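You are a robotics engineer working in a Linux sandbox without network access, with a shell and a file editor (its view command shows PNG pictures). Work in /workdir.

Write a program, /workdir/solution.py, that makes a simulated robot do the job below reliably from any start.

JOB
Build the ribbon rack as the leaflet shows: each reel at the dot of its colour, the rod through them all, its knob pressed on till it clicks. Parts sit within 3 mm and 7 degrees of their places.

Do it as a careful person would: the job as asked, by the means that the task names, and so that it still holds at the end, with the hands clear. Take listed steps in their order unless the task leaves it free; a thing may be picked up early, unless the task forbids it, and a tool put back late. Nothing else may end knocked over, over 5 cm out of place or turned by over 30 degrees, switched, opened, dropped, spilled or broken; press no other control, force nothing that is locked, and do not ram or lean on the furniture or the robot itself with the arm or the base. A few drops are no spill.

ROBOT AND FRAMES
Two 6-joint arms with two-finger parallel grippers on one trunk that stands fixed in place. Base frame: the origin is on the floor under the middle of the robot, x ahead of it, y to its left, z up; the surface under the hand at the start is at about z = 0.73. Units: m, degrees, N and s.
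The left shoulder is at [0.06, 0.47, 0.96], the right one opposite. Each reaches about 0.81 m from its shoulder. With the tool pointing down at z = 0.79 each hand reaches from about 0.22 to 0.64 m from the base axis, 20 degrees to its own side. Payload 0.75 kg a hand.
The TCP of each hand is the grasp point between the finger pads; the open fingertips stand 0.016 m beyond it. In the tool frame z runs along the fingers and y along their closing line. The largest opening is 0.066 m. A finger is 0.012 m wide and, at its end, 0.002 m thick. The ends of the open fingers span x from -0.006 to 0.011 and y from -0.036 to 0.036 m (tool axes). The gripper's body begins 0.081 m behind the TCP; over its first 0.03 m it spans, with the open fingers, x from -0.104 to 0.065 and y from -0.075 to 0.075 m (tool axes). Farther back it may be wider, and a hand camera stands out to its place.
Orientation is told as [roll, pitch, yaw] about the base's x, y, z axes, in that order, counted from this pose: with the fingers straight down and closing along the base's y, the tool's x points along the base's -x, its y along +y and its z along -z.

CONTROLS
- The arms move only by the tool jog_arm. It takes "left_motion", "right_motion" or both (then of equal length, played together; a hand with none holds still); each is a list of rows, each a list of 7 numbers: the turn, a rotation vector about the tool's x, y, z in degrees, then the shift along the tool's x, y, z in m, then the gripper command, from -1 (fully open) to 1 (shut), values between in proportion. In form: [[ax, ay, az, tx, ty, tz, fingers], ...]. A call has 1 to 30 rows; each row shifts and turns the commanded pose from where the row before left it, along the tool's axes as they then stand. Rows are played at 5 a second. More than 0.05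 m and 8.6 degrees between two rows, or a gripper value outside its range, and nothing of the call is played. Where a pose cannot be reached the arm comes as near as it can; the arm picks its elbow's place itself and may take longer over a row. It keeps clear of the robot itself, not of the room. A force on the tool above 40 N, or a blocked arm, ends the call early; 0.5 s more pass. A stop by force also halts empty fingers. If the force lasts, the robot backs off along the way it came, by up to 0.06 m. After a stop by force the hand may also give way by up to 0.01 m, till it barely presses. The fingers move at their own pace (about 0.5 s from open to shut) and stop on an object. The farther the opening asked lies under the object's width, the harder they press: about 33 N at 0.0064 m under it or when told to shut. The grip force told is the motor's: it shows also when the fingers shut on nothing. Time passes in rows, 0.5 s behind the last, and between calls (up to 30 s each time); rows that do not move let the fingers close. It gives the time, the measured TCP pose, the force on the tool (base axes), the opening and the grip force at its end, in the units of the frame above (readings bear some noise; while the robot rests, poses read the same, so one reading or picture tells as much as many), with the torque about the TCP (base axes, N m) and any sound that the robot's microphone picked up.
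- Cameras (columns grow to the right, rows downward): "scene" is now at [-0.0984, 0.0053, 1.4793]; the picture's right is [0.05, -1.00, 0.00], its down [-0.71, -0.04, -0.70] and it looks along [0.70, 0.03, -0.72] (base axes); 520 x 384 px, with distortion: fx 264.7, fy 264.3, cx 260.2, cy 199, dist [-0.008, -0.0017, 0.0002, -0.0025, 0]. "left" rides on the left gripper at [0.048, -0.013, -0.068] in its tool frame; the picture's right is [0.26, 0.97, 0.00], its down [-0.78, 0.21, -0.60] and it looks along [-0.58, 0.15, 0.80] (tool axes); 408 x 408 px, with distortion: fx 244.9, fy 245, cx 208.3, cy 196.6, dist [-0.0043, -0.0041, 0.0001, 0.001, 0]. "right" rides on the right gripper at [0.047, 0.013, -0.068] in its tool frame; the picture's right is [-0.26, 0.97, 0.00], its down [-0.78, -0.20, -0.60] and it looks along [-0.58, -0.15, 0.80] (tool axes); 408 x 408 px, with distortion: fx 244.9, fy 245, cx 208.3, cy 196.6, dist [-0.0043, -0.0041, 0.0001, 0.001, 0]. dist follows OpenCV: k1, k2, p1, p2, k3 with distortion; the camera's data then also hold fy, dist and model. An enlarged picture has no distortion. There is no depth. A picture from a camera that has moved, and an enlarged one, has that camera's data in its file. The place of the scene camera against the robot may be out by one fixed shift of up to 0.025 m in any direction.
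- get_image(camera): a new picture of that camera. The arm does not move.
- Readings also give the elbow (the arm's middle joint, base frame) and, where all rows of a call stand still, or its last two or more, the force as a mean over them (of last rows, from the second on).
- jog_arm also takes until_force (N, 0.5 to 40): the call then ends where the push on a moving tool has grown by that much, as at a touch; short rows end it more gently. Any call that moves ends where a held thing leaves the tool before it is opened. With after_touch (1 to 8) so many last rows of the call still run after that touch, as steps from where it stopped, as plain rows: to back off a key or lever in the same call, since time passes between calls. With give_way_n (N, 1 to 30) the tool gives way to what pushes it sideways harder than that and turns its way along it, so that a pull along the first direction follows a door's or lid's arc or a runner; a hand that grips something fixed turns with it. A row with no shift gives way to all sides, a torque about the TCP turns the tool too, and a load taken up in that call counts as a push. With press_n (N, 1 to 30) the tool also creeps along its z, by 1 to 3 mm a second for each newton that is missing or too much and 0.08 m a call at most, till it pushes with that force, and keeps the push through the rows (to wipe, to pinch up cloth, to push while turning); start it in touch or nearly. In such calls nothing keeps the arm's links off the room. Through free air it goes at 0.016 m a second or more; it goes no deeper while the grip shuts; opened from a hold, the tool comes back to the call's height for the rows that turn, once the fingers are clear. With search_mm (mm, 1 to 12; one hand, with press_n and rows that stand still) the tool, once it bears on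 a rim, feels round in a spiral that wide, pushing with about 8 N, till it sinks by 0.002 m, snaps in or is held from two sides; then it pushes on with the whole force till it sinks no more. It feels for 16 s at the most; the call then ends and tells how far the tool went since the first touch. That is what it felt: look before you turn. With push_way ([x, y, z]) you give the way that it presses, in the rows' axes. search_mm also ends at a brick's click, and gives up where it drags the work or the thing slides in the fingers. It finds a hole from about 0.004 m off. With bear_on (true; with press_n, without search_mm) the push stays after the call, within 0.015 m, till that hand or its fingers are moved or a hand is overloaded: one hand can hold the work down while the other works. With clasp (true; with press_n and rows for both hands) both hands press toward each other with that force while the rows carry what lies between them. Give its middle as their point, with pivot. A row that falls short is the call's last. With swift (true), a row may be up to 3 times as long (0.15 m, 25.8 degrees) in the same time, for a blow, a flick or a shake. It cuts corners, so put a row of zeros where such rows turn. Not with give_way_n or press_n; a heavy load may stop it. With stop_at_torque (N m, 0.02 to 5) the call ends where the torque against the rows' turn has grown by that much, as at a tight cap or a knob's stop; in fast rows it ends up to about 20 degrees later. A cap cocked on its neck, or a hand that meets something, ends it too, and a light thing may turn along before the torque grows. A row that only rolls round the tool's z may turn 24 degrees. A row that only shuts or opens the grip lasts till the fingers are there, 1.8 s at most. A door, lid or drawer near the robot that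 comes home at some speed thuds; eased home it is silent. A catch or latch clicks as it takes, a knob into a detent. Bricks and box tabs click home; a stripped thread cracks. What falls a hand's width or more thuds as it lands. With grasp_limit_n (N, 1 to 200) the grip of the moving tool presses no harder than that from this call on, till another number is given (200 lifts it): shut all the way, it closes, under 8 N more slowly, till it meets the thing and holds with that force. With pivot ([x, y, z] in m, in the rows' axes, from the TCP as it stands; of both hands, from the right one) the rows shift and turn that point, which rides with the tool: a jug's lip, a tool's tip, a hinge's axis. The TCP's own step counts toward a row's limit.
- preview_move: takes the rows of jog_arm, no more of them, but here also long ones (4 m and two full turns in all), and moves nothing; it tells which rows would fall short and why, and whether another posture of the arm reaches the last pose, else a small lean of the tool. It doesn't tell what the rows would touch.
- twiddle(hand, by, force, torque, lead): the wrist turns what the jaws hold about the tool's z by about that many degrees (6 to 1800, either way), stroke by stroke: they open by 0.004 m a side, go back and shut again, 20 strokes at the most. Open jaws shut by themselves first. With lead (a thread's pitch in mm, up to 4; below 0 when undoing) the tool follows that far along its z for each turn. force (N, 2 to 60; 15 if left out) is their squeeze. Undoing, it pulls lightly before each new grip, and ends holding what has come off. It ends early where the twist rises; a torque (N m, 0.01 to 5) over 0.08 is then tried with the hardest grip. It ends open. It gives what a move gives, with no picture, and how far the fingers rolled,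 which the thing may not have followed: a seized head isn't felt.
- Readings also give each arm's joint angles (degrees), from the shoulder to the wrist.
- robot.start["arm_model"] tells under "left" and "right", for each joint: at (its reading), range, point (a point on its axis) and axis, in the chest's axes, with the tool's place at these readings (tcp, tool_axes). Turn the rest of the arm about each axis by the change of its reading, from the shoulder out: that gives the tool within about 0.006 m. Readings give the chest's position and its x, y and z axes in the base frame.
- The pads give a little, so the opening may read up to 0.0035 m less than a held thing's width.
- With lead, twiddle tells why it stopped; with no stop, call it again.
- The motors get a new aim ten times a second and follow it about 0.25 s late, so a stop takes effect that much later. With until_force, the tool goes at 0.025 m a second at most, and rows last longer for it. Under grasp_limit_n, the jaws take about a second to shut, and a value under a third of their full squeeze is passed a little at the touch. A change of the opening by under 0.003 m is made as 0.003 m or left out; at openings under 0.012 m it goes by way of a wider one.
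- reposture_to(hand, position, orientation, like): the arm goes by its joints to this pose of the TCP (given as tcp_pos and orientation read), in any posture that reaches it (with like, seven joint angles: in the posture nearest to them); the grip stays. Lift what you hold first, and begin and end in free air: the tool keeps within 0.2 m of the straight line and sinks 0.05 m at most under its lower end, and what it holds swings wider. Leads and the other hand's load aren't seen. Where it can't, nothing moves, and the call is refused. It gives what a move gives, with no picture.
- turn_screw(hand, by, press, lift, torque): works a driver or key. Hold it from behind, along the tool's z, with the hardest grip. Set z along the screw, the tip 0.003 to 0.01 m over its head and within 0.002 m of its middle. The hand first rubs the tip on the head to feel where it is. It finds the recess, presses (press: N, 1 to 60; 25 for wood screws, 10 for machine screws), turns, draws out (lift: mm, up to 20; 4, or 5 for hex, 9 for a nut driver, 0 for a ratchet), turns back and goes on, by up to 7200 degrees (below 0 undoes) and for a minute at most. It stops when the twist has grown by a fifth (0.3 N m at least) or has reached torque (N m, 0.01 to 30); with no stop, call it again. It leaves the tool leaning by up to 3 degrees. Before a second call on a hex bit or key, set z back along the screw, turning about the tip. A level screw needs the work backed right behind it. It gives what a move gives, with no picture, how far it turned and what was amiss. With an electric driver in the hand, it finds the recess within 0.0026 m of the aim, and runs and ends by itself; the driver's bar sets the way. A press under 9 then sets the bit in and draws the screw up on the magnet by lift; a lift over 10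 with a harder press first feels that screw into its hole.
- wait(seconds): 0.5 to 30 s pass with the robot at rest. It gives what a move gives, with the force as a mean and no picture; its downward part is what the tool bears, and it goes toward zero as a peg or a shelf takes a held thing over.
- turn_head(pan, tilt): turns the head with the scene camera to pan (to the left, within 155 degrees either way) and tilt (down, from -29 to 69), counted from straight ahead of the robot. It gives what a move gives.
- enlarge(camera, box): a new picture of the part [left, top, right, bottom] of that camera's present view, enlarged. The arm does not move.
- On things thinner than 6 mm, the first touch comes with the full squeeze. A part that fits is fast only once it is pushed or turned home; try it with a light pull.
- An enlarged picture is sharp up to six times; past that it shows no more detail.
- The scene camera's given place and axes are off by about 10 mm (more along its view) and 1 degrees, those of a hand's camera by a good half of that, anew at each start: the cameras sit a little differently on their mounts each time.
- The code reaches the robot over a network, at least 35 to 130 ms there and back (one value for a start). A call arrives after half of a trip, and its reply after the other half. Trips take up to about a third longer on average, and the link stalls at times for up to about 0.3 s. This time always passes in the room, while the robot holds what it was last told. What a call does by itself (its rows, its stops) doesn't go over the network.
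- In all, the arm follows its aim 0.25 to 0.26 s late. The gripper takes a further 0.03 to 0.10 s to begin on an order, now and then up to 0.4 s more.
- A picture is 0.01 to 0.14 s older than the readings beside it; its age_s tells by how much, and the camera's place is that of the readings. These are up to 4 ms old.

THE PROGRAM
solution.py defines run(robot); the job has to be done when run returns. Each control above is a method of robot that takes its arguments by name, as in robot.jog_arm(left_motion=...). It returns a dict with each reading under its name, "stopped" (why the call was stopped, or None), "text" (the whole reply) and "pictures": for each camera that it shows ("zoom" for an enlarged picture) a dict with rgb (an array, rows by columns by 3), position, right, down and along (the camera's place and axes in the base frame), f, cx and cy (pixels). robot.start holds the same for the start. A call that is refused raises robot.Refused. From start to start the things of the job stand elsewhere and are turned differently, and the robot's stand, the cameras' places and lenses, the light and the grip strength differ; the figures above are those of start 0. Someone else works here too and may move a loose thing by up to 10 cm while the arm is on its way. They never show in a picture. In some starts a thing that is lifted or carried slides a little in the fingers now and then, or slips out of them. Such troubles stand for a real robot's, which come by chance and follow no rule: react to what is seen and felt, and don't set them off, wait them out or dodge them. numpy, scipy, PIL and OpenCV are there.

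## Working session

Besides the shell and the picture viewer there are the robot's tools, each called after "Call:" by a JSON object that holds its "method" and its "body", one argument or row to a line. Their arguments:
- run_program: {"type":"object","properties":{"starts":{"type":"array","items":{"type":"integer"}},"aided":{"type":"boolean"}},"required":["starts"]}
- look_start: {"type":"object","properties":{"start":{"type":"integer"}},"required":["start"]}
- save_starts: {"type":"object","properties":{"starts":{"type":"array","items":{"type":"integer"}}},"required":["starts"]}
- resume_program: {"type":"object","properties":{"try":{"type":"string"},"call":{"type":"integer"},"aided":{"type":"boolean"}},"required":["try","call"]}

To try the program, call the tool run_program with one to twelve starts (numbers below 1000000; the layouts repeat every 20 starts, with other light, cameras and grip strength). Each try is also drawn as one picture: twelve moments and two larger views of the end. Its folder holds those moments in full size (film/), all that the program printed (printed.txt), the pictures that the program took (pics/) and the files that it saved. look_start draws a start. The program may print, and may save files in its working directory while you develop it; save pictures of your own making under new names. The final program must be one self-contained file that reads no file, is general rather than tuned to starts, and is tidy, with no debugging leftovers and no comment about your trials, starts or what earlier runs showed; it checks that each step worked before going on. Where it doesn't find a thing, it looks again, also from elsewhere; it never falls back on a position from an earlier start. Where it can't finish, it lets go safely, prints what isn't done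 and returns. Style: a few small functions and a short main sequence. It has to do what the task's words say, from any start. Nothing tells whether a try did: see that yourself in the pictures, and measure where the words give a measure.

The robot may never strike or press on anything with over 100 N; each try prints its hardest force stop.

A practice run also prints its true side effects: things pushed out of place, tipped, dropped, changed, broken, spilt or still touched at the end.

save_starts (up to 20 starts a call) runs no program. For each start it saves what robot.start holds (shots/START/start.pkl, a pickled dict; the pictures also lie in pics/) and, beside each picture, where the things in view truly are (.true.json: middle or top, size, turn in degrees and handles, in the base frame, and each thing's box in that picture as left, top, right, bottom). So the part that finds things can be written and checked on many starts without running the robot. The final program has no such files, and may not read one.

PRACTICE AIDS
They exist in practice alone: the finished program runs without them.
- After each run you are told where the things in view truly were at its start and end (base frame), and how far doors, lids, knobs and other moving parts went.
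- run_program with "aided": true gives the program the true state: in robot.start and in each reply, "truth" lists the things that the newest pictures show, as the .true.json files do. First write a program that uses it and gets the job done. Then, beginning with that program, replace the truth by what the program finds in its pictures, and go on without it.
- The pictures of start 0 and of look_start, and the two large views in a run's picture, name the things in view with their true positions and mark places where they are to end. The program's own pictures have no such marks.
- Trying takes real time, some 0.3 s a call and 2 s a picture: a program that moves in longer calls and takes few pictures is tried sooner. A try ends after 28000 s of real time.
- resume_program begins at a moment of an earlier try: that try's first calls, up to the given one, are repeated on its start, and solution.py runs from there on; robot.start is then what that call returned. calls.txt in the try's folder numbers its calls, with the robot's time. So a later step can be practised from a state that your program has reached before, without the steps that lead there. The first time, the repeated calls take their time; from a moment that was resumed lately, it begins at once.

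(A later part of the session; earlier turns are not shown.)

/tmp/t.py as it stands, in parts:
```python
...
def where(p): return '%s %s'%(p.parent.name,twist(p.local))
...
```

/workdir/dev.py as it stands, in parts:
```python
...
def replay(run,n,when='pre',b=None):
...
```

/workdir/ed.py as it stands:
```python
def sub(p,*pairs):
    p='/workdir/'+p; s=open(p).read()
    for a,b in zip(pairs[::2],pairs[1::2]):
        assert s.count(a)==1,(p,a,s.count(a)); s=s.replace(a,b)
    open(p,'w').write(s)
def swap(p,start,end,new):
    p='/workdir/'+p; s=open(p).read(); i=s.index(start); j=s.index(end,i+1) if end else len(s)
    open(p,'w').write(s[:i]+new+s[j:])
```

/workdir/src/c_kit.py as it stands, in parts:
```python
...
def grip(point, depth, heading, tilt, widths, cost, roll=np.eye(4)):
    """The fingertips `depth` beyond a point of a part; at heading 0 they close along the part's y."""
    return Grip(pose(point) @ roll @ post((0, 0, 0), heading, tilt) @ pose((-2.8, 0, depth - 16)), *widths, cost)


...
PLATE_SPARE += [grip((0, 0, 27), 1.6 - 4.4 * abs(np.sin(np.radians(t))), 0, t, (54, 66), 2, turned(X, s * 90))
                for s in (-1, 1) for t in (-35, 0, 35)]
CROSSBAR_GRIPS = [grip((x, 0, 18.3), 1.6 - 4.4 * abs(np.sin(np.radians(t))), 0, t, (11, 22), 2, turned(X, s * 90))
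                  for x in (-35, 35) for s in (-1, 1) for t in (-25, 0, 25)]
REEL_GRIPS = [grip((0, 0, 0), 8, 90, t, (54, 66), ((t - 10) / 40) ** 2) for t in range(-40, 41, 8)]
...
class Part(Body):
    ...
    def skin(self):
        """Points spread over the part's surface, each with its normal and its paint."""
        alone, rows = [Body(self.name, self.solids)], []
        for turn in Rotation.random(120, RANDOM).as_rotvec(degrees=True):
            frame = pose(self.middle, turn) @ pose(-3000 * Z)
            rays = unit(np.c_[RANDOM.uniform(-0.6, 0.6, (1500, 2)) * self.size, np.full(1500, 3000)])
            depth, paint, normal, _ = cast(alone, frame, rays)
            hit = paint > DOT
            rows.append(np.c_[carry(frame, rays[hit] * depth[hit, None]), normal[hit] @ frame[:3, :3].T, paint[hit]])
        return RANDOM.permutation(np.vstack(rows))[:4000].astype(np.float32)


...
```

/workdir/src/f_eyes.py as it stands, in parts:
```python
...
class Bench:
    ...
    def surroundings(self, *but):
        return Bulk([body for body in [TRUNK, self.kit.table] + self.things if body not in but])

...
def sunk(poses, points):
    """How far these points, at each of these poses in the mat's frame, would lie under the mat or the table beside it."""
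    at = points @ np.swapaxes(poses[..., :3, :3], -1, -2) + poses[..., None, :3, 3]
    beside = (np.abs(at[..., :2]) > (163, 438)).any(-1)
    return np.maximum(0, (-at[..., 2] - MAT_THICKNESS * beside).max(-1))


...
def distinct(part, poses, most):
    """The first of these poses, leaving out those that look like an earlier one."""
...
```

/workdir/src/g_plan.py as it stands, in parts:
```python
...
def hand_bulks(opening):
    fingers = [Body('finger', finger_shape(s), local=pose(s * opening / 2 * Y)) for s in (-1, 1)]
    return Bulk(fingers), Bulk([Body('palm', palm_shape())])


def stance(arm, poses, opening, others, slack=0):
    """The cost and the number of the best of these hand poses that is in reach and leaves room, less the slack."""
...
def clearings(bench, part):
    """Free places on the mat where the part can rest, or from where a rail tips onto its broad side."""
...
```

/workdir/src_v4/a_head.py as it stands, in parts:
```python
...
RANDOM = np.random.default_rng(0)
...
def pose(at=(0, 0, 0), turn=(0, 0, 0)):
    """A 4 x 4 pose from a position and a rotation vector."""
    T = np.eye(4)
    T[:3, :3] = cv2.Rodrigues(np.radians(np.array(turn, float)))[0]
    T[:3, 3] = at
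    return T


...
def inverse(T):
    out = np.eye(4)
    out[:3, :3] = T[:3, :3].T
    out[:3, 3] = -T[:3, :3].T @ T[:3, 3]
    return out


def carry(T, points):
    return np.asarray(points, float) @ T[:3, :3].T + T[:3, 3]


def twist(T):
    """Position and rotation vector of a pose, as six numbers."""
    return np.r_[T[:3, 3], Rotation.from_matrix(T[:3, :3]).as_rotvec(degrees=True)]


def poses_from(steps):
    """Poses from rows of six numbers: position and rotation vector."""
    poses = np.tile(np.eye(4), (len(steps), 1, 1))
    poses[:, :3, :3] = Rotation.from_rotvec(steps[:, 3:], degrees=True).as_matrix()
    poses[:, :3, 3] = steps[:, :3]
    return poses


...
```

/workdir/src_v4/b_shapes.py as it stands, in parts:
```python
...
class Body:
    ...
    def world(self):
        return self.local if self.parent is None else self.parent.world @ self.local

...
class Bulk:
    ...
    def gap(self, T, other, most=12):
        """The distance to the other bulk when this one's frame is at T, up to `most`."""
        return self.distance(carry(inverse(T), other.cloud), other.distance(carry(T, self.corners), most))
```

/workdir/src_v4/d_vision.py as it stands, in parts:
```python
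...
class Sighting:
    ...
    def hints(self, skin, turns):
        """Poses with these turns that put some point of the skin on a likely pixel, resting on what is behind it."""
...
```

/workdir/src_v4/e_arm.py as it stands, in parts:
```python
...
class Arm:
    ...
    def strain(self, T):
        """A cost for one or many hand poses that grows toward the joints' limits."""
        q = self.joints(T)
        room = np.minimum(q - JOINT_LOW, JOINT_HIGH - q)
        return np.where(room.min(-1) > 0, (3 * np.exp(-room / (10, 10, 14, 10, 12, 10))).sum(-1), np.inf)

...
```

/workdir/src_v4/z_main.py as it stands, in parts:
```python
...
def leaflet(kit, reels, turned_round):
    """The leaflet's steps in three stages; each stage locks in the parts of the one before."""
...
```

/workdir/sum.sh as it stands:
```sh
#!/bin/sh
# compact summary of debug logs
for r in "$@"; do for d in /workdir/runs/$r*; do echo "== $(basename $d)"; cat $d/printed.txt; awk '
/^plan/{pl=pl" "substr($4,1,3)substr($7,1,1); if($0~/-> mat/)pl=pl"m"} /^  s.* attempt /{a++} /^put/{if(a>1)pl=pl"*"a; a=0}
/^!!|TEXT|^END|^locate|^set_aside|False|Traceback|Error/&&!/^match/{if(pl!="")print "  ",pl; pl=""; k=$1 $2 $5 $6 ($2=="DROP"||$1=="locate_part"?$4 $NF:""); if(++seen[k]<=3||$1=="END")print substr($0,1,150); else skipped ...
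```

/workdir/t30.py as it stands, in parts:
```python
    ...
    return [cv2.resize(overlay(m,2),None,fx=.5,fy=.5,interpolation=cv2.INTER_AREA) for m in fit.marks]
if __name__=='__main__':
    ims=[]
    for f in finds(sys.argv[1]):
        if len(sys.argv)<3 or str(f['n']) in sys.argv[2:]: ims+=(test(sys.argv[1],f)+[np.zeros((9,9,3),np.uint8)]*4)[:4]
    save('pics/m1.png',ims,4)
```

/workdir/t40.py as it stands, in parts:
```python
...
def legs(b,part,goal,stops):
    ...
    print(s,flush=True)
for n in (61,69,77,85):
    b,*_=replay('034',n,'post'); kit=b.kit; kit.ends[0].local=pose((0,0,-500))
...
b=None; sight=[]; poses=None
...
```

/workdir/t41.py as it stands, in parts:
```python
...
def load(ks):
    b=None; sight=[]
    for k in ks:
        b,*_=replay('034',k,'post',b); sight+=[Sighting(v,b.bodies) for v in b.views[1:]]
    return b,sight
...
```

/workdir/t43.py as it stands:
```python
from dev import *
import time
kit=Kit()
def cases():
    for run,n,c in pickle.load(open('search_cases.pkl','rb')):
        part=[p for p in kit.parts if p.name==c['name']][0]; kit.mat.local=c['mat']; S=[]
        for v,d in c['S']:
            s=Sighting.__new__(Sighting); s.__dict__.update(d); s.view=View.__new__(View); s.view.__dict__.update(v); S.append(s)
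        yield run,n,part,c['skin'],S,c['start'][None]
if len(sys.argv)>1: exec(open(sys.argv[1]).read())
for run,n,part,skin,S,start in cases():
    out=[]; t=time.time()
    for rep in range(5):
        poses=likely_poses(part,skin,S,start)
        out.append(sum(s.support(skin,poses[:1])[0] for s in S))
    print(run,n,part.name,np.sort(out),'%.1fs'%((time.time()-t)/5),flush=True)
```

```bash
cd /workdir && cat > /tmp/v1.py <<'E'
def likely_poses(part, skin, sightings, guesses):
    to_middle, back = pose(part.middle), pose(-part.middle)
    faces = poses_from(np.c_[np.zeros((24, 3)), Rotation.create_group('O').as_rotvec(degrees=True)])

    def support(poses, points):
        depth = sunk(inverse(part.parent.world) @ poses, skin[:60, :3])
        return sum(sighting.support(skin[:points], poses) for sighting in sightings) - np.maximum(depth - 4, 0) / 10

    def climb(poses):
        for scale in np.geomspace(7, 1, 14):
            steps = RANDOM.normal(size=(len(poses), 24, 6)) * scale * np.r_[1, 1, 1, np.full(3, 130 / part.size)]
            tries = poses[:, None] @ to_middle @ poses_from(steps.reshape(-1, 6)).reshape(-1, 24, 4, 4) @ back
            best = np.argsort(-support(tries.reshape(-1, 4, 4), int(100 + 200 / scale)).reshape(-1, 24))[:, :5]
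            poses = poses @ to_middle @ poses_from(np.array([.35,.25,.2,.12,.08])@np.take_along_axis(steps, best[..., None], 1)) @ back
        return poses[np.argsort(-support(poses, 2000))]

    yaws = poses_from(np.outer(RANDOM.uniform(0, 360, 4000), np.eye(6)[5]))
    leans = poses_from(np.outer(np.maximum(RANDOM.uniform(-45, 45, 4000), 0), np.eye(6)[3]))
    seeds = np.vstack([sighting.hints(skin, yaws @ leans @ faces[RANDOM.integers(24, size=4000)]) for sighting in sightings])
    poses = climb(np.vstack([guesses, distinct(part, seeds[np.argsort(-support(seeds, 60))[:600]], 40)]))
    turnings = distinct(part, poses, 3)[:, None] @ to_middle @ faces @ back
    return distinct(part, climb(distinct(part, turnings.reshape(-1, 4, 4), 72)), 6)
E
cat > /tmp/v2.py <<'E'
def likely_poses(part, skin, sightings, guesses):
    to_middle, back = pose(part.middle), pose(-part.middle)
    faces = poses_from(np.c_[np.zeros((24, 3)), Rotation.create_group('O').as_rotvec(degrees=True)])

    def support(poses, points):
        depth = sunk(inverse(part.parent.world) @ poses, skin[:60, :3])
        return sum(sighting.support(skin[:points], poses) for sighting in sightings) - np.maximum(depth - 4, 0) / 10

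    def climb(poses):
        for scale in np.geomspace(6, 0.5, 14):
            steps = RANDOM.normal(size=(len(poses), 24, 6)) * (RANDOM.random((len(poses), 24, 6)) < 0.6)
            steps[:, 0] = 0
            steps *= scale * np.r_[1, 1, 1, np.full(3, 130 / part.size)]
            tries = poses[:, None] @ to_middle @ poses_from(steps.reshape(-1, 6)).reshape(-1, 24, 4, 4) @ back
            scores = support(tries.reshape(-1, 4, 4), int(150 + 150 / scale)).reshape(-1, 24)
            poses = tries[np.arange(len(poses)), scores.argmax(1)]
        return poses[np.argsort(-support(poses, 2000))]

    yaws = poses_from(np.outer(RANDOM.uniform(0, 360, 4000), np.eye(6)[5]))
    leans = poses_from(np.outer(np.maximum(RANDOM.uniform(-45, 45, 4000), 0), np.eye(6)[3]))
    seeds = np.vstack([sighting.hints(skin, yaws @ leans @ faces[RANDOM.integers(24, size=4000)]) for sighting in sightings])
    poses = climb(np.vstack([guesses, distinct(part, seeds[np.argsort(-support(seeds, 60))[:600]], 40)]))
    for _ in range(2):
        turnings = distinct(part, poses, 2)[:, None] @ to_middle @ faces @ back
        poses = climb(distinct(part, np.vstack([poses[:12], turnings.reshape(-1, 4, 4)]), 40))
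    return distinct(part, climb(poses[:12]), 6)
E
export OMP_NUM_THREADS=1; (timeout 570 python3 t43.py /tmp/v1.py > /tmp/o1 &) ; timeout 570 python3 t43.py /tmp/v2.py > /tmp/o2; cat /tmp/o1 /tmp/o2
```

```text
032 21 end [2.56 2.62 2.63 2.64 2.65] 4.7s
032 118 reel [1.34 1.37 1.43 1.44 1.48] 3.9s
032 328 rail [1.22 1.25 1.26 1.27 1.33] 4.3s
032 340 rail [0.98 1.   1.01 1.04 1.06] 4.5s
032 33 end [2.66 2.7  2.71 2.71 3.  ] 5.3s
032 89 divider [1.15 1.15 1.15 1.22 1.25] 5.0s
032 59 divider [4.36 4.41 4.44 4.44 4.46] 4.3s
034 17 end [0.51 0.52 0.53 0.6  0.63] 4.8s
034 21 end [0.96 0.96 1.04 1.08 1.09] 5.3s
034 25 end [1.46 1.47 1.47 1.77 1.8 ] 5.3s
034 53 end [4.22 4.24 4.33 4.36 4.39] 4.9s
032 21 end [2.84 2.84 2.85 2.85 2.86] 8.8s
032 118 reel [1.44 1.47 1.49 1.49 1.51] 5.7s
032 328 rail [1.25 1.26 1.27 1.28 1.31] 7.6s
032 340 rail [1.23 1.24 1.24 1.26 1.27] 7.7s
032 33 end [2.81 2.95 2.96 2.97 3.03] 8.7s
032 89 divider [1.27 1.28 1.29 1.29 1.3 ] 8.9s
032 59 divider [3.95 3.97 4.35 4.43 4.45] 7.5s
034 17 end [0.49 0.59 0.61 0.61 0.64] 8.3s
034 21 end [1.09 1.09 1.1  1.1  1.1 ] 8.6s
034 25 end [1.4  1.46 1.47 1.67 1.74] 8.7s
034 53 end [5.66 5.67 5.67 5.68 5.71] 8.9s
```

```bash
cd /workdir && cat > t44.py <<'E'
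exec(open('t43.py').read().split("if len(sys.argv)")[0])
old=likely_poses; exec(open('/tmp/v2.py').read())
for run,n,part,skin,S,start in cases():
    if n in (53,21,340) :
        for f in (old,likely_poses):
            poses=f(part,skin,S,start)
            for P in poses[:3]: print(n,twist(inverse(kit.mat.world)@P),carry(P,part.middle),np.array([s.support(skin,P[None])[0] for s in S]),sunk(inverse(kit.mat.world)@P,part.corners))
            print()
E
python3 t44.py
```

```text
21 [  21.54 -143.84    0.63   -0.21   -0.57   -3.75] [ 433.28 -155.68  766.63] [0.23 0.6  0.7  0.3  0.74 0.08] 0.0
21 [  26.61 -144.74   50.4    -5.57 -162.7    -8.52] [ 430.83 -153.66  763.72] [0.25 0.44 0.6  0.25 0.52 0.06] 5.95787630726705
21 [  10.4  -141.56   53.62  171.54   -4.69   41.7 ] [ 434.73 -155.4   768.68] [ 0.21  0.58  0.39  0.24  0.66 -0.01] 1.8577759797417102

21 [  19.34 -142.82    0.09   -0.52   -1.53  176.8 ] [ 431.17 -155.23  766.08] [0.26 0.79 0.52 0.28 0.93 0.07] 0.08409123219444309
21 [  28.11 -137.59   48.94  162.62   -5.6   -26.82] [ 431.36 -156.17  763.28] [0.24 0.54 0.42 0.29 0.62 0.04] 6.091334215156429
21 [  28.23 -156.13   31.37 -128.91    0.15   -1.38] [ 440.74 -147.08  753.42] [0.1  0.65 0.49 0.01 0.76 0.05] 5.1374651198871675

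340 [  86.47    3.65   44.59 -174.57   -4.47   16.17] [498.61  -8.36 783.59] [0.17 0.09 0.14 0.44 0.1  0.11] 0.0
340 [  95.95    5.96   33.3  -178.43   -2.24   15.59] [508.08  -6.05 772.3 ] [0.17 0.06 0.15 0.44 0.07 0.13] 0.0
340 [82.54  6.72 43.91 -1.2  84.56 -1.74] [494.67  -5.28 782.91] [0.17 0.06 0.12 0.44 0.08 0.09] 0.0

340 [  90.39    3.25   35.07  128.27   -3.09 -125.27] [502.52  -8.76 774.07] [0.21 0.09 0.16 0.53 0.08 0.13] 0.0
340 [  79.24    4.31   47.39  124.6     5.37 -128.95] [491.37  -7.69 786.39] [0.21 0.08 0.17 0.53 0.09 0.14] 0.0
340 [  89.28   -0.56   36.42 -145.57   -6.89  104.41] [501.41 -12.56 775.42] [0.2  0.09 0.16 0.44 0.1  0.12] 0.0

21 [ 151.27  -32.37   22.77  -31.73 -120.3    93.03] [561.5  -51.63 755.71] [0.   0.06 0.26 0.15 0.1  0.44] 0.0
21 [131.92 -34.88  23.48 105.05  -1.38   4.65] [558.46 -58.65 755.49] [0.01 0.08 0.2  0.16 0.13 0.31] 0.0
21 [ 154.37  -80.63    4.69   -0.71  -89.67 -138.72] [576.1  -53.78 755.04] [-0.    0.08  0.2   0.14  0.14  0.36] 0.0

21 [134.25 -31.39  23.4  -28.33 131.48 -92.38] [570.99 -51.62 753.49] [0.   0.05 0.27 0.16 0.13 0.45] 0.0
21 [154.98 -81.47  11.82 -77.26  -8.08  16.8 ] [573.04 -53.58 756.74] [-0.01  0.09  0.27  0.17  0.16  0.45] 0.0
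21 [167.56 -62.96  18.5  -68.49 -71.54  33.73] [567.79 -50.86 754.19] [-0.01  0.06  0.25  0.17  0.14  0.42] 10.21324447498089

53 [  65.46 -145.37    2.15   -4.56  100.87 -143.23] [ 495.3  -169.56  750.25] [0.68 0.62 0.71 0.88 0.8  0.77] 0.7897370941659911
53 [  67.25 -195.41   14.33    8.53  134.61   99.2 ] [ 500.97 -169.09  745.71] [0.71 0.55 0.67 0.81 0.72 0.72] 5.617737008192503
53 [  96.84 -162.87    7.29   65.9   -64.63  -50.  ] [ 497.99 -168.12  747.03] [0.59 0.48 0.54 0.71 0.68 0.55] 7.9584971189144476

53 [  64.88 -145.14    2.15   72.85    4.78    5.75] [ 495.47 -169.65  749.06] [0.88 0.83 0.86 1.16 1.08 0.95] 0.8699773944563578
53 [  61.14 -148.42   -2.72   44.24    2.18    8.33] [ 490.83 -166.08  755.62] [0.84 0.7  0.57 0.98 0.9  0.56] 5.233109423059315
53 [  70.54 -179.98   12.15    8.49 -136.86 -110.63] [ 494.6  -152.65  745.48] [0.7  0.68 0.63 0.78 0.85 0.66] 2.271579518273894
```

```bash
cd /workdir && python3 - <<'E'
from ed import *
sub('src/c_kit.py',
'''        for turn in Rotation.random(120, RANDOM).as_rotvec(degrees=True):
''','''        for turn in (Rotation.create_group('I') * Rotation.from_rotvec((0.3, 0.2, 0))).as_rotvec(degrees=True):
''',
'(1500, 2)) * self.size, np.full(1500, 3000)','(3000, 2)) * self.size, np.full(3000, 3000)')
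s=open('/tmp/v2.py').read()
i=s.index('    for _ in range(2):')
open('/tmp/v3.py','w').write(s[:i]+'''    for _ in range(2):
        middles = np.array([carry(T, part.middle) for T in poses[:3]])[RANDOM.integers(3, size=20000)]
        seeds = poses_from(np.c_[RANDOM.normal(middles, 5), Rotation.random(20000, RANDOM).as_rotvec(degrees=True)]) @ back
        seeds = distinct(part, seeds[np.argsort(-support(seeds, 60))[:600]], 20)
        poses = climb(distinct(part, np.vstack([poses[:8], poses[0] @ to_middle @ faces @ back, seeds]), 52))
    return distinct(part, climb(poses[:12]), 6)
''')
E
sed -i "s/yield run,n,part,c\['skin'\]/yield run,n,part,part.skin()/" t43.py
export OMP_NUM_THREADS=1; (timeout 570 python3 t43.py /tmp/v3.py > /tmp/o1 &) ; timeout 570 python3 t43.py /tmp/v2.py > /tmp/o2; sleep 100; cat /tmp/o1 /tmp/o2
```

```text
032 21 end [2.85 2.86 2.86 2.87 2.87] 10.6s
032 118 reel [2.86 2.86 2.87 2.87 2.88] 9.7s
032 328 rail [1.16 1.19 1.19 1.2  1.2 ] 9.9s
032 340 rail [1.06 1.09 1.1  1.13 1.18] 10.3s
032 33 end [2.78 2.83 2.86 2.89 2.89] 10.9s
032 89 divider [1.1  1.1  1.14 1.14 1.24] 11.7s
032 59 divider [4.24 4.24 4.27 4.28 4.3 ] 10.7s
034 17 end [0.52 0.55 0.56 0.58 0.63] 12.1s
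034 21 end [1.05 1.08 1.1  1.33 1.42] 11.4s
032 21 end [2.82 2.82 2.83 2.84 2.85] 7.4s
032 118 reel [2.76 2.79 2.79 2.8  2.82] 5.4s
032 328 rail [1.14 1.15 1.18 1.2  1.22] 7.6s
032 340 rail [1.1  1.13 1.16 1.2  1.2 ] 7.1s
032 33 end [2.94 2.96 2.97 2.99 2.99] 9.0s
032 89 divider [1.24 1.24 1.26 1.26 1.27] 8.4s
032 59 divider [4.16 4.21 4.35 4.44 4.48] 8.1s
034 17 end [0.58 0.6  0.61 0.64 0.65] 8.8s
034 21 end [1.04 1.06 1.08 1.11 1.33] 8.7s
034 25 end [1.57 1.84 1.87 1.88 1.89] 8.9s
034 53 end [4.97 4.98 5.01 5.01 5.22] 8.7s
```

```bash
cd /workdir && python3 - <<'E'
from ed import *
sub('src/f_eyes.py',
'''    turnings = distinct(part, poses, 3)[:, None] @ to_middle @ faces @ back
    return distinct(part, climb(distinct(part, turnings.reshape(-1, 4, 4), 72)), 6)
''','''    for _ in range(2):
        turnings = distinct(part, poses, 2)[:, None] @ to_middle @ faces @ back
        poses = climb(distinct(part, np.vstack([poses[:12], *turnings]), 40))
    return distinct(part, climb(poses[:12]), 6)
''')
s=open('t40.py').read()
open('t40.py','w').write(s[:s.index('for n in (61')]+'''
if __name__=='__main__':
    b,*_=replay('034',24,'post'); part=b.kit.ends[0]; part.parent=b.kit.mat; part.local=inverse(b.kit.mat.world)@pickle.load(open('/tmp/true.pkl','rb')); b.lost.clear()
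    st=leaflet(b.kit,b.kit.reels,False)[0][0]; legs(b,part,st.goal,st.stops)
''')
E
python3 t40.py; (python3 t30.py 034 17 21 25 53 > /tmp/o1 &); python3 t24.py 2; cat /tmp/o1
```

```text
XXXX
end n9 [ -11. -273.    3.   53.   90.   90.]: 22 r a44 t0>0 m[-105. -197.] | 14 l a44 t30>60 m[-105.  170.] | 3 l a6 t20>20 b[  0. 102.] |  7s
end n10 [ -19. -264.    3.   64.   76.   76.]: 19 r a44 t12>12 m[-105. -197.] | 11 r a44 t30>60 m[-105.  170.] | 3 l a6 t28>28 b[  0. 102.] |  3s
divider n14 [  33. -302.    3.   90.    2.    2.]: 20 r a54 t0>0 m[  12. -343.] | 10 r a44 t45>45 m[-120.    0.] | 4 l a6 t28>28 b[ 0. 68.] |  9s
divider n3 [  17. -361.    3.   46.  -97.  -97.]: 16 r a44 t12>78 m[  12. -370.] | 7 r a6 t20>20 b[ 0. 68.] |  5s
end n16 [  40. -290.    0.   -0.   -0. -148.]: 10 r a6 t10>10 b[   0. -102.] | 6 r a6 t50>50 b[  0. 102.] |  0s
end n16 [-125. -225.    0.    0.    0.  -29.]: 6 r a6 t42>42 b[  0. 102.] |  0s
reel n19 [-113.  355.   12.   81.   46.   46.]: 6 l a54 t58>38 b[  0. -85.] |  1s
reel n16 [ 17. 191.  12.  90.  -1.  -1.]: 13 l a54 t34>58 m[-105.  170.] | 4 r a54 t25>24 b[  0. -85.] |  9s
reel n1 [-61. 159.  28.   0.   0.  93.]: 6 l a54 t32>38 b[  0. -85.] |  1s
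reel n4 [-31. 169.  28.   0.   0.  73.]: 6 l a54 t38>35 b[  0. -85.] |  1s
rod n8 [  -5. -180.   11.    0.    0.  106.]: 8 r a7 t10>20 m[-50.  -0.] | 3 r a22 t26>25 b[ 0. -1.] |  1s
rod n5 [-106. -182.   11.    0.    0.   83.]: 4 r a22 t18>18 b[ 0. -1.] |  0s
knob n1 [ 30. 223.  11.   0.   0. 111.]: 3 l a22 t45>45 b[  0. 116.] |  0s
knob n16 [ 97. 261.  11.   0.   0. 130.]: 3 l a22 t41>40 b[  0. 116.] |  0s
knob n17 [ -42.  201.   11.    2. -127. -127.]: 3 l a22 t35>55 b[  0. 116.] |  0s
knob n12 [-64. 260.  11.  21. 116. 116.]: 3 l a22 t35>55 b[  0. 116.] |  0s
rail n14 [ -70.  -87.    4.   -0.   -0. -179.]: 9 r a12 t0>0 b[50.  0.] |  0s
rail n4 [ -77.   76.    4.   -0.   -0. -174.]: 9 r a12 t0>0 b[50.  0.] |  0s
rail n17 [-115.  -69.    6.  125.    5. -125.]: 15 l a8 t0>42 m[ 12. 290.] | 7 l a12 t49>15 b[50.  0.] |  1s
rail n12 [-100.   99.    6.  104.   37. -104.]: 14 l a8 t0>42 m[ 12. 290.] | 7 l a12 t49>15 b[50.  0.] |  1s
034 17 end 0.7731481481481481 0.78 232 [572. -56. 758.] y axis [ 0.47 -0.21  0.86] truth ([0.571, -0.07, 0.758], -24.0, 103) 18s
034 21 end 0.8315132605304212 0.88 343 [572. -56. 758.] y axis [ 0.47 -0.21  0.86] truth ([0.571, -0.07, 0.758], -24.0, 103) 17s
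034 25 end 0.7625201938610663 0.74 361 [572. -56. 758.] y axis [ 0.47 -0.21  0.86] truth ([0.571, -0.07, 0.758], -24.0, 103) 18s
```

```bash
cd /workdir && python3 - <<'E'
from ed import *
sub('src/c_kit.py',
'for s in (-1, 1) for t in (-35, 0, 35)]','for s in (-1, 1) for t in (-62, -35, 0, 35, 62)]',
'for s in (-1, 1) for t in (-25, 0, 25)]','for s in (-1, 1) for t in (-65, -45, -25, 0, 25, 45, 65)]')
E
cat > t45.py <<'E'
from t40 import *
b,*_=replay('034',24,'post'); part=b.kit.ends[0]; part.parent=b.kit.mat; part.local=inverse(b.kit.mat.world)@pickle.load(open('/tmp/true.pkl','rb')); b.lost.clear()
print(part.world)
others=b.surroundings(part)
for g in part.grips+part.spare:
    for arm in b.arms:
        P=part.world@part.turns@g.pose; c=np.where(P[:,2,2]<-.2,arm.strain(P),np.inf)
        for k in range(2):
            if c[k]<np.inf:
                f,p=hand_bulks(g.opening); print(arm.name,g.across,P[k][:3,2],'%.1f'%c[k],'palm %.1f fingers %.1f'%(p.gap(P[k],others),f.gap(P[k],others,5)))
st=leaflet(b.kit,b.kit.reels,False)[0][0]; legs(b,part,st.goal,st.stops)
E
python3 t45.py
```

```text
[[  0.88   0.47  -0.   572.14]
 [  0.11  -0.21  -0.97 -29.86]
 [ -0.46   0.86  -0.24 764.84]
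 [  0.     0.     0.     1.  ]]
right 6 [ 0.68  0.71 -0.2 ] 3.5 palm -22.3 fingers -14.9
right 6 [ 0.83  0.43 -0.35] 2.6 palm -21.4 fingers -14.8
right 6 [ 0.83  0.43 -0.35] 2.7 palm -21.4 fingers -14.8
right 6 [ 0.87 -0.06 -0.49] 2.4 palm -21.7 fingers -15.7
right 6 [ 0.87 -0.06 -0.49] 2.4 palm -22.0 fingers -14.1
right 54 [ 0.56  0.19 -0.81] 2.1 palm 9.0 fingers -1.6
right 54 [ 0.56  0.19 -0.81] 2.1 palm 2.7 fingers -4.8
right 11 [ 0.29  0.22 -0.93] 1.3 palm 12.0 fingers 2.6
right 11 [ 0.6   0.19 -0.78] 1.8 palm 12.0 fingers 1.6
right 11 [ 0.6   0.19 -0.78] 3.1 palm -14.0 fingers -3.1
right 11 [ 0.6   0.19 -0.78] 3.1 palm -9.4 fingers -1.7
right 11 [ 0.6   0.19 -0.78] 1.9 palm 12.0 fingers 1.6
right 11 [ 0.29  0.22 -0.93] 1.4 palm 12.0 fingers 2.6
XXXX
```

```bash
cd /workdir && python3 - <<'E'
from ed import *
sub('src/c_kit.py',
'for t in (-62, -35, 0, 35, 62)]','for t in (-35, 0, 35)]',
'for t in (-65, -45, -25, 0, 25, 45, 65)]','for t in (-40, -20, 0, 20, 40)]')
E
python3 t45.py | tail -4; ./d.sh
```

```text
right 6 [ 0.87 -0.06 -0.49] 2.4 palm -22.0 fingers -14.1
right 11 [ 0.21  0.23 -0.95] 1.7 palm 12.0 fingers 2.8
right 11 [ 0.21  0.23 -0.95] 1.7 palm 12.0 fingers 2.8
XXXX
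```

```bash
cd /workdir && cat >> t45.py <<'E'
g=[g for g in part.spare if g.across==11]
for pl in clearings(b,part):
    if abs(pl.local[2,1])>.5:
        c=[[stance(arm,pl.world@part.turns@x.pose,x.opening,others)[0] for x in g] for arm in b.arms]
        c=np.array(c).min(0)
        if min(c[[0,4]])<99: print(twist(pl.local),c[:10])
print([stance(b.right,part.world@part.turns@x.pose,x.opening,others)[0] for x in g])
pl=clearings(b,part)[-1]
for x in g[:5]:
    P=(pl.world@part.turns@x.pose); f,p=hand_bulks(22)
    print([(round(p.gap(Q,others),1),round(f.gap(Q,others,5),1)) for Q in P if Q[2,2]<0])
E
python3 t45.py | tail -12
```

```text
right 11 [ 0.21  0.23 -0.95] 1.7 palm 12.0 fingers 2.8
right 11 [ 0.21  0.23 -0.95] 1.7 palm 12.0 fingers 2.8
XXXX
[-105.   -143.      3.05   90.      0.      0.  ] [2.95 1.64 1.84 2.9   inf  inf 2.8  1.74 2.15  inf]
[ 12.   197.     3.05  90.     0.     0.  ] [5.4  2.    inf  inf  inf  inf 2.48 2.    inf  inf]
[  39.   -290.      3.05   69.28  -69.28  -69.28] [2.84 2.02 1.62 1.94  inf 2.93 1.68 1.66 2.01  inf]
[inf, inf, inf, inf, np.float64(2.1386496788084415), inf, inf, inf, inf, inf, inf, inf, inf, inf, inf, np.float64(2.139688898016118), inf, inf, inf, inf]
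[(np.float64(2.7), np.float64(0.8))]
[(12, np.float64(1.3))]
[(12, np.float64(1.5))]
[(12, np.float64(1.3))]
[(12, np.float64(0.8))]
```

```bash
cd /workdir && python3 - <<'E'
from ed import *
sub('src/c_kit.py','CROSSBAR_GRIPS = [grip((x, 0, 18.3), 1.6 - 4.4 *','CROSSBAR_GRIPS = [grip((x, 0, 18.3), 1.6 - 5.2 *')
E
python3 t45.py | grep -A1 "^right 11" | tail -1; ./d.sh
```

```text
23 r a11 t17>40 m[-105. -197.] | 11 r a44 t30>60 m[-105.  170.] | 3 l a6 t28>28 b[  0. 102.] | 
```

Call:
{"method": "run_program", "body": {
  "starts": [43,39,28,32]
}}

```text
start 43: the program ran to its end; ended at 1527 s after 1230 calls; force stops 0; side effects: none; picture: runs/035_start43/film.png
truly, at the start (base frame, m): ribbon rack base middle [0.547, -0.148, 0.759], turned 88.0 degrees; rack end middle [0.392, -0.369, 0.766], turned -90.0 degrees; rack end middle [0.392, -0.459, 0.766], turned -90.0 degrees; rack divider middle [0.557, -0.319, 0.766], turned -90.0 degrees; rack divider middle [0.557, -0.367, 0.766], turned -90.0 degrees; rack divider middle [0.557, -0.415, 0.766], turned -90.0 degrees; rack divider middle [0.557, -0.463, 0.766], turned -90.0 degrees; rack divider middle [0.557, -0.511, 0.766], turned -90.0 degrees; ribbon reel middle [0.422, 0.186, 0.767], turned 0.0 degrees; ribbon reel middle [0.547, 0.111, 0.767], turned 0.0 degrees; ribbon reel middle [0.422, 0.261, 0.767], turned 0.0 degrees; ribbon reel middle [0.547, 0.261, 0.767], turned 0.0 degrees; ribbon reel middle [0.422, 0.111, 0.767], turned 0.0 degrees; ribbon reel middle [0.547, 0.186, 0.767], turned 0.0 degrees; reel rod middle [0.411, -0.12, 0.755], turned 180.0 degrees; guide rail middle [0.364, -0.119, 0.75], turned -90.0 degrees
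truly, at the end (base frame, m): ribbon rack base middle [0.516, -0.136, 0.759], turned 89.0 degrees; rack end middle [0.519, -0.034, 0.786], turned -91.0 degrees; rack end middle [0.515, -0.237, 0.786], turned -91.0 degrees; rack divider middle [0.518, -0.068, 0.786], turned -91.0 degrees; rack divider middle [0.517, -0.102, 0.786], turned -91.0 degrees; rack divider middle [0.517, -0.136, 0.786], turned -91.0 degrees; rack divider middle [0.516, -0.17, 0.786], turned -91.0 degrees; rack divider middle [0.515, -0.204, 0.786], turned -91.0 degrees; ribbon reel middle [0.515, -0.221, 0.799], turned -1.0 degrees; ribbon reel middle [0.516, -0.186, 0.799], turned 179.0 degrees; ribbon reel middle [0.517, -0.152, 0.799], turned -1.0 degrees; ribbon reel middle [0.518, -0.119, 0.799], turned 179.0 degrees; ribbon reel middle [0.517, -0.085, 0.799], turned 179.0 degrees; ribbon reel middle [0.519, -0.053, 0.799], turned -1.0 degrees; reel rod middle [0.516, -0.135, 0.798], turned 179.0 degrees; guide rail middle [0.364, -0.119, 0.75], turned -90.0 degrees
Stopped: the right hand is held up. Not in place: 1 x knob, 2 x rail

start 39: the program crashed; ended at 1345 s after 980 calls; force stops 0; side effects: rr knob is still touched; picture: runs/035_start39/film.png
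truly, at the start (base frame, m): ribbon rack base middle [0.549, 0.09, 0.759], turned 102.0 degrees; rack end middle [0.409, -0.196, 0.766], turned -89.0 degrees; rack end middle [0.41, -0.286, 0.766], turned -89.0 degrees; rack divider middle [0.573, -0.143, 0.766], turned -89.0 degrees; rack divider middle [0.573, -0.191, 0.766], turned -89.0 degrees; rack divider middle [0.574, -0.239, 0.766], turned -89.0 degrees; rack divider middle [0.575, -0.287, 0.766], turned -89.0 degrees; rack divider middle [0.575, -0.335, 0.766], turned -89.0 degrees; ribbon reel middle [0.431, 0.36, 0.767], turned 1.0 degrees; ribbon reel middle [0.557, 0.286, 0.767], turned 1.0 degrees; ribbon reel middle [0.43, 0.435, 0.767], turned 1.0 degrees; ribbon reel middle [0.555, 0.436, 0.767], turned 1.0 degrees; ribbon reel middle [0.432, 0.285, 0.767], turned 1.0 degrees; ribbon reel middle [0.556, 0.361, 0.767], turned 1.0 degrees; reel rod middle [0.424, 0.054, 0.755], turned -179.0 degrees; guide rail middle [0.377, 0.054, 0.75], turned -89.0 degrees
truly, at the end (base frame, m): ribbon rack base middle [0.528, 0.075, 0.759], turned 94.0 degrees; rack end middle [0.521, 0.177, 0.786], turned -86.0 degrees; rack end middle [0.535, -0.026, 0.786], turned 94.0 degrees; rack divider middle [0.523, 0.143, 0.786], turned -86.0 degrees; rack divider middle [0.526, 0.109, 0.786], turned -86.0 degrees; rack divider middle [0.528, 0.075, 0.786], turned -86.0 degrees; rack divider middle [0.531, 0.041, 0.786], turned -86.0 degrees; rack divider middle [0.533, 0.008, 0.786], turned -86.0 degrees; ribbon reel middle [0.533, -0.009, 0.799], turned 4.0 degrees; ribbon reel middle [0.533, 0.023, 0.799], turned 4.0 degrees; ribbon reel middle [0.529, 0.058, 0.799], turned 4.0 degrees; ribbon reel middle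 [0.527, 0.093, 0.799], turned 4.0 degrees; ribbon reel middle [0.523, 0.126, 0.799], turned 4.0 degrees; ribbon reel middle [0.521, 0.16, 0.799], turned 4.0 degrees; reel rod middle [0.528, 0.077, 0.798], turned -177.0 degrees; guide rail middle [0.377, 0.054, 0.75], turned -89.0 degrees
Traceback (most recent call last):
  File "solution.py", line 1818, in run
    try: _run(Counting(robot))
         ~~~~^^^^^^^^^^^^^^^^^
  File "solution.py", line 1724, in run
    work(bench, steps)
    ~~~~^^^^^^^^^^^^^^
  File "solution.py", line 1787, in g
    try: r=f(*a,**k)
           ~^^^^^^^^
  File "solution.py", line 1697, in work
    advance(bench, open_steps(steps)[0])
    ~~~~~~~^^^^^^^^^^^^^^^^^^^^^^^^^^^^^
  File "solution.py", line 1672, in advance
    put(bench, way.arm, way.place)
    ~~~^^^^^^^^^^^^^^^^^^^^^^^^^^^
  File "solution.py", line 1787, in g
    try: r=f(*a,**k)
           ~^^^^^^^^
  File "solution.py", line 1497, in put
    if not any(job.attempt() for _ in range(4)):
           ~~~^^^^^^^^^^^^^^^^^^^^^^^^^^^^^^^^^
  File "solution.py", line 1497, in <genexpr>
    if not any(job.attempt() for _ in range(4)):
               ~~~~~~~~~~~^^
  File "solution.py", line 1370, in attempt
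    done = self.lower(self)
  File "solution.py", line 1477, in press_on_knob
    replies = [jog({a: rests[a] + np.outer((0.31, 0.62, 1), bends[a]) for a in bench.arms}),
               ~~~^^^^^^^^^^^^^^^^^^^^^^^^^^^^^^^^^^^^^^^^^^^^^^^^^^^^^^^^^^^^^^^^^^^^^^^^^
  File "solution.py", line 1760, in jog
    r=_jog(aims); who=[sys._getframe(k).f_code.co_name for k in range(1,6) ]
  File "solution.py", line 765, in jog
    reply = first.robot.jog_arm(**{arm.name + '_motion': arm.rows(rows) for arm, rows in aims.items()})
  File "solution.py", line 1750, in f
    CALLS[0]+=1; r=getattr(s.r,n)(**k)
                   ~~~~~~~~~~~~~~^^^^^
Refused: row 3 steps farther than a row can; nothing moved

start 28: the program ran to its end; ended at 1122 s after 879 calls; force stops 0; side effects: none; picture: runs/035_start28/film.png
truly, at the start (base frame, m): ribbon rack base middle [0.53, -0.01, 0.759], turned -90.0 degrees; rack end middle [0.405, -0.26, 0.766], turned -90.0 degrees; rack end middle [0.405, -0.35, 0.766], turned -90.0 degrees; rack divider middle [0.57, -0.21, 0.766], turned -90.0 degrees; rack divider middle [0.57, -0.258, 0.766], turned -90.0 degrees; rack divider middle [0.57, -0.306, 0.766], turned -90.0 degrees; rack divider middle [0.57, -0.354, 0.766], turned -90.0 degrees; rack divider middle [0.57, -0.402, 0.766], turned -90.0 degrees; ribbon reel middle [0.434, 0.295, 0.767], turned 0.0 degrees; ribbon reel middle [0.559, 0.22, 0.767], turned 0.0 degrees; ribbon reel middle [0.434, 0.37, 0.767], turned 0.0 degrees; ribbon reel middle [0.559, 0.37, 0.767], turned 0.0 degrees; ribbon reel middle [0.434, 0.22, 0.767], turned 0.0 degrees; ribbon reel middle [0.559, 0.295, 0.767], turned 0.0 degrees; reel rod middle [0.424, -0.011, 0.755], turned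 -180.0 degrees; guide rail middle [0.377, -0.01, 0.75], turned -90.0 degrees
truly, at the end (base frame, m): ribbon rack base middle [0.529, -0.01, 0.759], turned -90.0 degrees; rack end middle [0.529, 0.093, 0.786], turned -91.0 degrees; rack end middle [0.53, -0.111, 0.786], turned -90.0 degrees; rack divider middle [0.529, 0.058, 0.786], turned -90.0 degrees; rack divider middle [0.529, 0.024, 0.786], turned -90.0 degrees; rack divider middle [0.529, -0.01, 0.786], turned -90.0 degrees; rack divider middle [0.529, -0.044, 0.786], turned -90.0 degrees; rack divider middle [0.529, -0.077, 0.786], turned -90.0 degrees; ribbon reel middle [0.53, 0.077, 0.799], turned 0.0 degrees; ribbon reel middle [0.53, 0.04, 0.799], turned 0.0 degrees; ribbon reel middle [0.528, 0.007, 0.799], turned 0.0 degrees; ribbon reel middle [0.53, -0.027, 0.799], turned 0.0 degrees; ribbon reel middle [0.53, -0.062, 0.799], turned 0.0 degrees; ribbon reel middle [0.529, -0.094, 0.799], turned 0.0 degrees; reel rod middle [0.529, -0.011, 0.798], turned -180.0 degrees; guide rail middle [0.579, -0.009, 0.787], turned -90.0 degrees

start 32: the program ran to its end; ended at 1219 s after 875 calls; force stops 0; side effects: rr rail0 is still touched; picture: runs/035_start32/film.png
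truly, at the start (base frame, m): ribbon rack base middle [0.504, 0.026, 0.759], turned -103.0 degrees; rack end middle [0.339, -0.226, 0.766], turned -91.0 degrees; rack end middle [0.338, -0.316, 0.766], turned -91.0 degrees; rack divider middle [0.505, -0.179, 0.766], turned -91.0 degrees; rack divider middle [0.505, -0.227, 0.766], turned -91.0 degrees; rack divider middle [0.504, -0.275, 0.766], turned -91.0 degrees; rack divider middle [0.503, -0.323, 0.766], turned -91.0 degrees; rack divider middle [0.502, -0.371, 0.766], turned -91.0 degrees; ribbon reel middle [0.378, 0.329, 0.767], turned -1.0 degrees; ribbon reel middle [0.501, 0.252, 0.767], turned -1.0 degrees; ribbon reel middle [0.379, 0.403, 0.767], turned -1.0 degrees; ribbon reel middle [0.504, 0.401, 0.767], turned -1.0 degrees; ribbon reel middle [0.376, 0.254, 0.767], turned -1.0 degrees; ribbon reel middle [0.503, 0.327, 0.767], turned -1.0 degrees; reel rod middle [0.362, 0.023, 0.755], turned 179.0 degrees; guide rail middle [0.316, 0.024, 0.75], turned -91.0 degrees
truly, at the end (base frame, m): ribbon rack base middle [0.465, 0.03, 0.759], turned -93.0 degrees; rack end middle [0.471, 0.132, 0.786], turned -94.0 degrees; rack end middle [0.46, -0.071, 0.786], turned 86.0 degrees; rack divider middle [0.469, 0.098, 0.786], turned -93.0 degrees; rack divider middle [0.467, 0.064, 0.786], turned -93.0 degrees; rack divider middle [0.465, 0.03, 0.786], turned -93.0 degrees; rack divider middle [0.463, -0.004, 0.786], turned -93.0 degrees; rack divider middle [0.462, -0.037, 0.786], turned -93.0 degrees; ribbon reel middle [0.47, 0.115, 0.799], turned 177.0 degrees; ribbon reel middle [0.467, 0.081, 0.799], turned -3.0 degrees; ribbon reel middle [0.466, 0.048, 0.799], turned 177.0 degrees;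 ribbon reel middle [0.465, 0.013, 0.799], turned -3.0 degrees; ribbon reel middle [0.461, -0.022, 0.799], turned -3.0 degrees; ribbon reel middle [0.46, -0.055, 0.799], turned -3.0 degrees; reel rod middle [0.466, 0.029, 0.798], turned 177.0 degrees; guide rail middle [0.407, 0.296, 0.9], turned -41.0 degrees
Stopped: there is no place to put the rail down. Not in place: 2 x rail
```

```bash
cd /workdir && ./sum.sh 035
```

```text
== 035_start28
    endr endl endr divr divl divr divl divr divr divr reel reer reel reel reel reel reel rodr knol
   TEXT 783 heard: snap | stopped in row 3 (left hand): the arm was blocked; the commanded pose is now the measured one
    rair rair
END c879 1515s
== 035_start32
Stopped: there is no place to put the rail down. Not in place: 2 x rail
    endr endl endr divr divl divr divl divr divr divr reel reel reel reel reel reel rodr knol
   TEXT 761 heard: snap
    rail
!! put c873 1577s Stuck the rail would not go into its place
!! set_aside c873 1577s Stuck there is no place to put the rail down
!! set_aside c873 1578s Stuck there is no place to put the rail down
!! work c873 1578s Stuck there is no place to put the rail down
END c875 1584s
(1 repeats)
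== 035_start39
Traceback (most recent call last):
  File "solution.py", line 1818, in run
    try: _run(Counting(robot))
         ~~~~^^^^^^^^^^^^^^^^^
  File "solution.py", line 1724, in run
    work(bench, steps)
    ~~~~^^^^^^^^^^^^^^
  File "solution.py", line 1787, in g
    try: r=f(*a,**k)
           ~^^^^^^^^
  File "solution.py", line 1697, in work
    advance(bench, open_steps(steps)[0])
    ~~~~~~~^^^^^^^^^^^^^^^^^^^^^^^^^^^^^
  File "solution.py", line 1672, in advance
    put(bench, way.arm, way.place)
    ~~~^^^^^^^^^^^^^^^^^^^^^^^^^^^
  File "solution.py", line 1787, in g
    try: r=f(*a,**k)
           ~^^^^^^^^
  File "solution.py", line 1497, in put
    if not any(job.attempt() for _ in range(4)):
           ~~~^^^^^^^^^^^^^^^^^^^^^^^^^^^^^^^^^
  File "solution.py", line 1497, in <genexpr>
    if not any(job.attempt() for _ in range(4)):
               ~~~~~~~~~~~^^
  File "solution.py", line 1370, in attempt
    done = self.lower(self)
  File "solution.py", line 1477, in press_on_knob
    replies = [jog({a: rests[a] + np.outer((0.31, 0.62, 1), bends[a]) for a in bench.arms}),
               ~~~^^^^^^^^^^^^^^^^^^^^^^^^^^^^^^^^^^^^^^^^^^^^^^^^^^^^^^^^^^^^^^^^^^^^^^^^^
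  File "solution.py", line 1760, in jog
    r=_jog(aims); who=[sys._getframe(k).f_code.co_name for k in range(1,6) ]
  File "solution.py", line 765, in jog
    reply = first.robot.jog_arm(**{arm.name + '_motion': arm.rows(rows) for arm, rows in aims.items()})
  File "solution.py", line 1750, in f
    CALLS[0]+=1; r=getattr(s.r,n)(**k)
                   ~~~~~~~~~~~~~~^^^^^
Refused: row 3 steps farther than a row can; nothing moved
    endr endl endr divr divl divr divl divr divl divr divl divr reel*2 reel*2 reel reel reel reel rodlm rodl knolm knor
   TEXT 973 stopped in row 3 (right hand): the arm was blocked; the commanded pose is now the measured one
   TEXT 975 stopped in row 3 (right hand): the arm was blocked; the commanded pose is now the measured one
Traceback (most recent call last):
== 035_start43
Stopped: the right hand is held up. Not in place: 1 x knob, 2 x rail
    endr endr divr divr divr divr*2 divr reel*3 reer reelm reer reel reer reel*2 reer reer reel*2 rodrm rodl knolm
   TEXT 949 left hand out of reach, approached as far as the arm can: row 5 (row 5: the arm would meet the robot's body; short by 0.003 m and 0.0 degr
    knor
   TEXT 954 right hand out of reach, approached as far as the arm can: row 3 (row 3: the arm would meet the robot's body; short by 0.006 m and 0.0 deg
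   TEXT 955 right hand out of reach, approached as far as the arm can: row 1 (row 1: the arm would meet the robot's body; short by 0.019 m and 1.0 deg
   TEXT 956 right hand out of reach, approached as far as the arm can: row 1 (row 1: the arm would meet the robot's body; short by 0.019 m and 1.0 deg
   TEXT 959 right hand out of reach, approached as far as the arm can: row 1 (row 1: the arm would meet the robot's body; short by 0.018 m and 1.0 deg
   TEXT 961 right hand out of reach, approached as far as the arm can: row 1 (row 1: the arm would meet the robot's body; short by 0.012 m and 1.0 deg
   TEXT 962 right hand out of reach, approached as far as the arm can: row 1 (row 1: the arm would meet the robot's body; short by 0.013 m and 1.0 deg
   TEXT 963 right hand out of reach, approached as far as the arm can: row 1 (row 1: the arm would meet the robot's body; short by 0.012 m and 1.0 deg
   TEXT 964 right hand out of reach, approached as far as the arm can: row 1 (row 1: the arm would meet the robot's body; short by 0.013 m and 1.0 deg
   TEXT 965 right hand out of reach, approached as far as the arm can: row 1 (row 1: the arm would meet the robot's body; short by 0.013 m and 1.0 deg
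   TEXT 966 right hand out of reach, approached as far as the arm can: row 1 (row 1: the arm would meet the robot's body; short by 0.012 m and 1.0 deg
   TEXT 967 right hand out of reach, approached as far as the arm can: row 1 (row 1: the arm would meet the robot's body; short by 0.01 m and 0.0 degr
   TEXT 968 right hand out of reach, approached as far as the arm can: row 1 (row 1: the arm would meet the robot's body; short by 0.011 m and 0.0 deg
   TEXT 969 right hand out of reach, approached as far as the arm can: row 1 (row 1: the arm would meet the robot's body; short by 0.011 m and 0.0 deg
   TEXT 970 right hand out of reach, approached as far as the arm can: row 1 (row 1: the arm would meet the robot's body; short by 0.01 m and 0.0 degr
   TEXT 971 right hand out of reach, approached as far as the arm can: row 1 (row 1: the arm would meet the robot's body; short by 0.011 m and 0.0 deg
   TEXT 972 right hand out of reach, approached as far as the arm can: row 1 (row 1: the arm would meet the robot's body; short by 0.01 m and 0.0 degr
   TEXT 973 right hand out of reach, approached as far as the arm can: row 1 (row 1: the arm would meet the robot's body; short by 0.01 m and 0.0 degr
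   TEXT 974 right hand out of reach, approached as far as the arm can: row 1 (row 1: the arm would meet the robot's body; short by 0.019 m and 1.0 deg
   TEXT 976 right hand out of reach, approached as far as the arm can: row 1 (row 1: the arm would meet the robot's body; short by 0.013 m and 1.0 deg
   TEXT 977 right hand out of reach, approached as far as the arm can: row 1 (row 1: the arm would meet the robot's body; short by 0.013 m and 1.0 deg
   TEXT 978 right hand out of reach, approached as far as the arm can: row 1 (row 1: the arm would meet the robot's body; short by 0.013 m and 1.0 deg
   TEXT 979 right hand out of reach, approached as far as the arm can: row 1 (row 1: the arm would meet the robot's body; short by 0.013 m and 1.0 deg
   TEXT 980 right hand out of reach, approached as far as the arm can: row 1 (row 1: the arm would meet the robot's body; short by 0.014 m and 1.0 deg
   TEXT 981 right hand out of reach, approached as far as the arm can: row 1 (row 1: the arm would meet the robot's body; short by 0.013 m and 1.0 deg
   TEXT 982 right hand out of reach, approached as far as the arm can: row 1 (row 1: the arm would meet the robot's body; short by 0.01 m and 0.0 degr
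   TEXT 983 right hand out of reach, approached as far as the arm can: row 1 (row 1: the arm would meet the robot's body; short by 0.01 m and 0.0 degr
   TEXT 984 right hand out of reach, approached as far as the arm can: row 1 (row 1: the arm would meet the robot's body; short by 0.011 m and 0.0 deg
```

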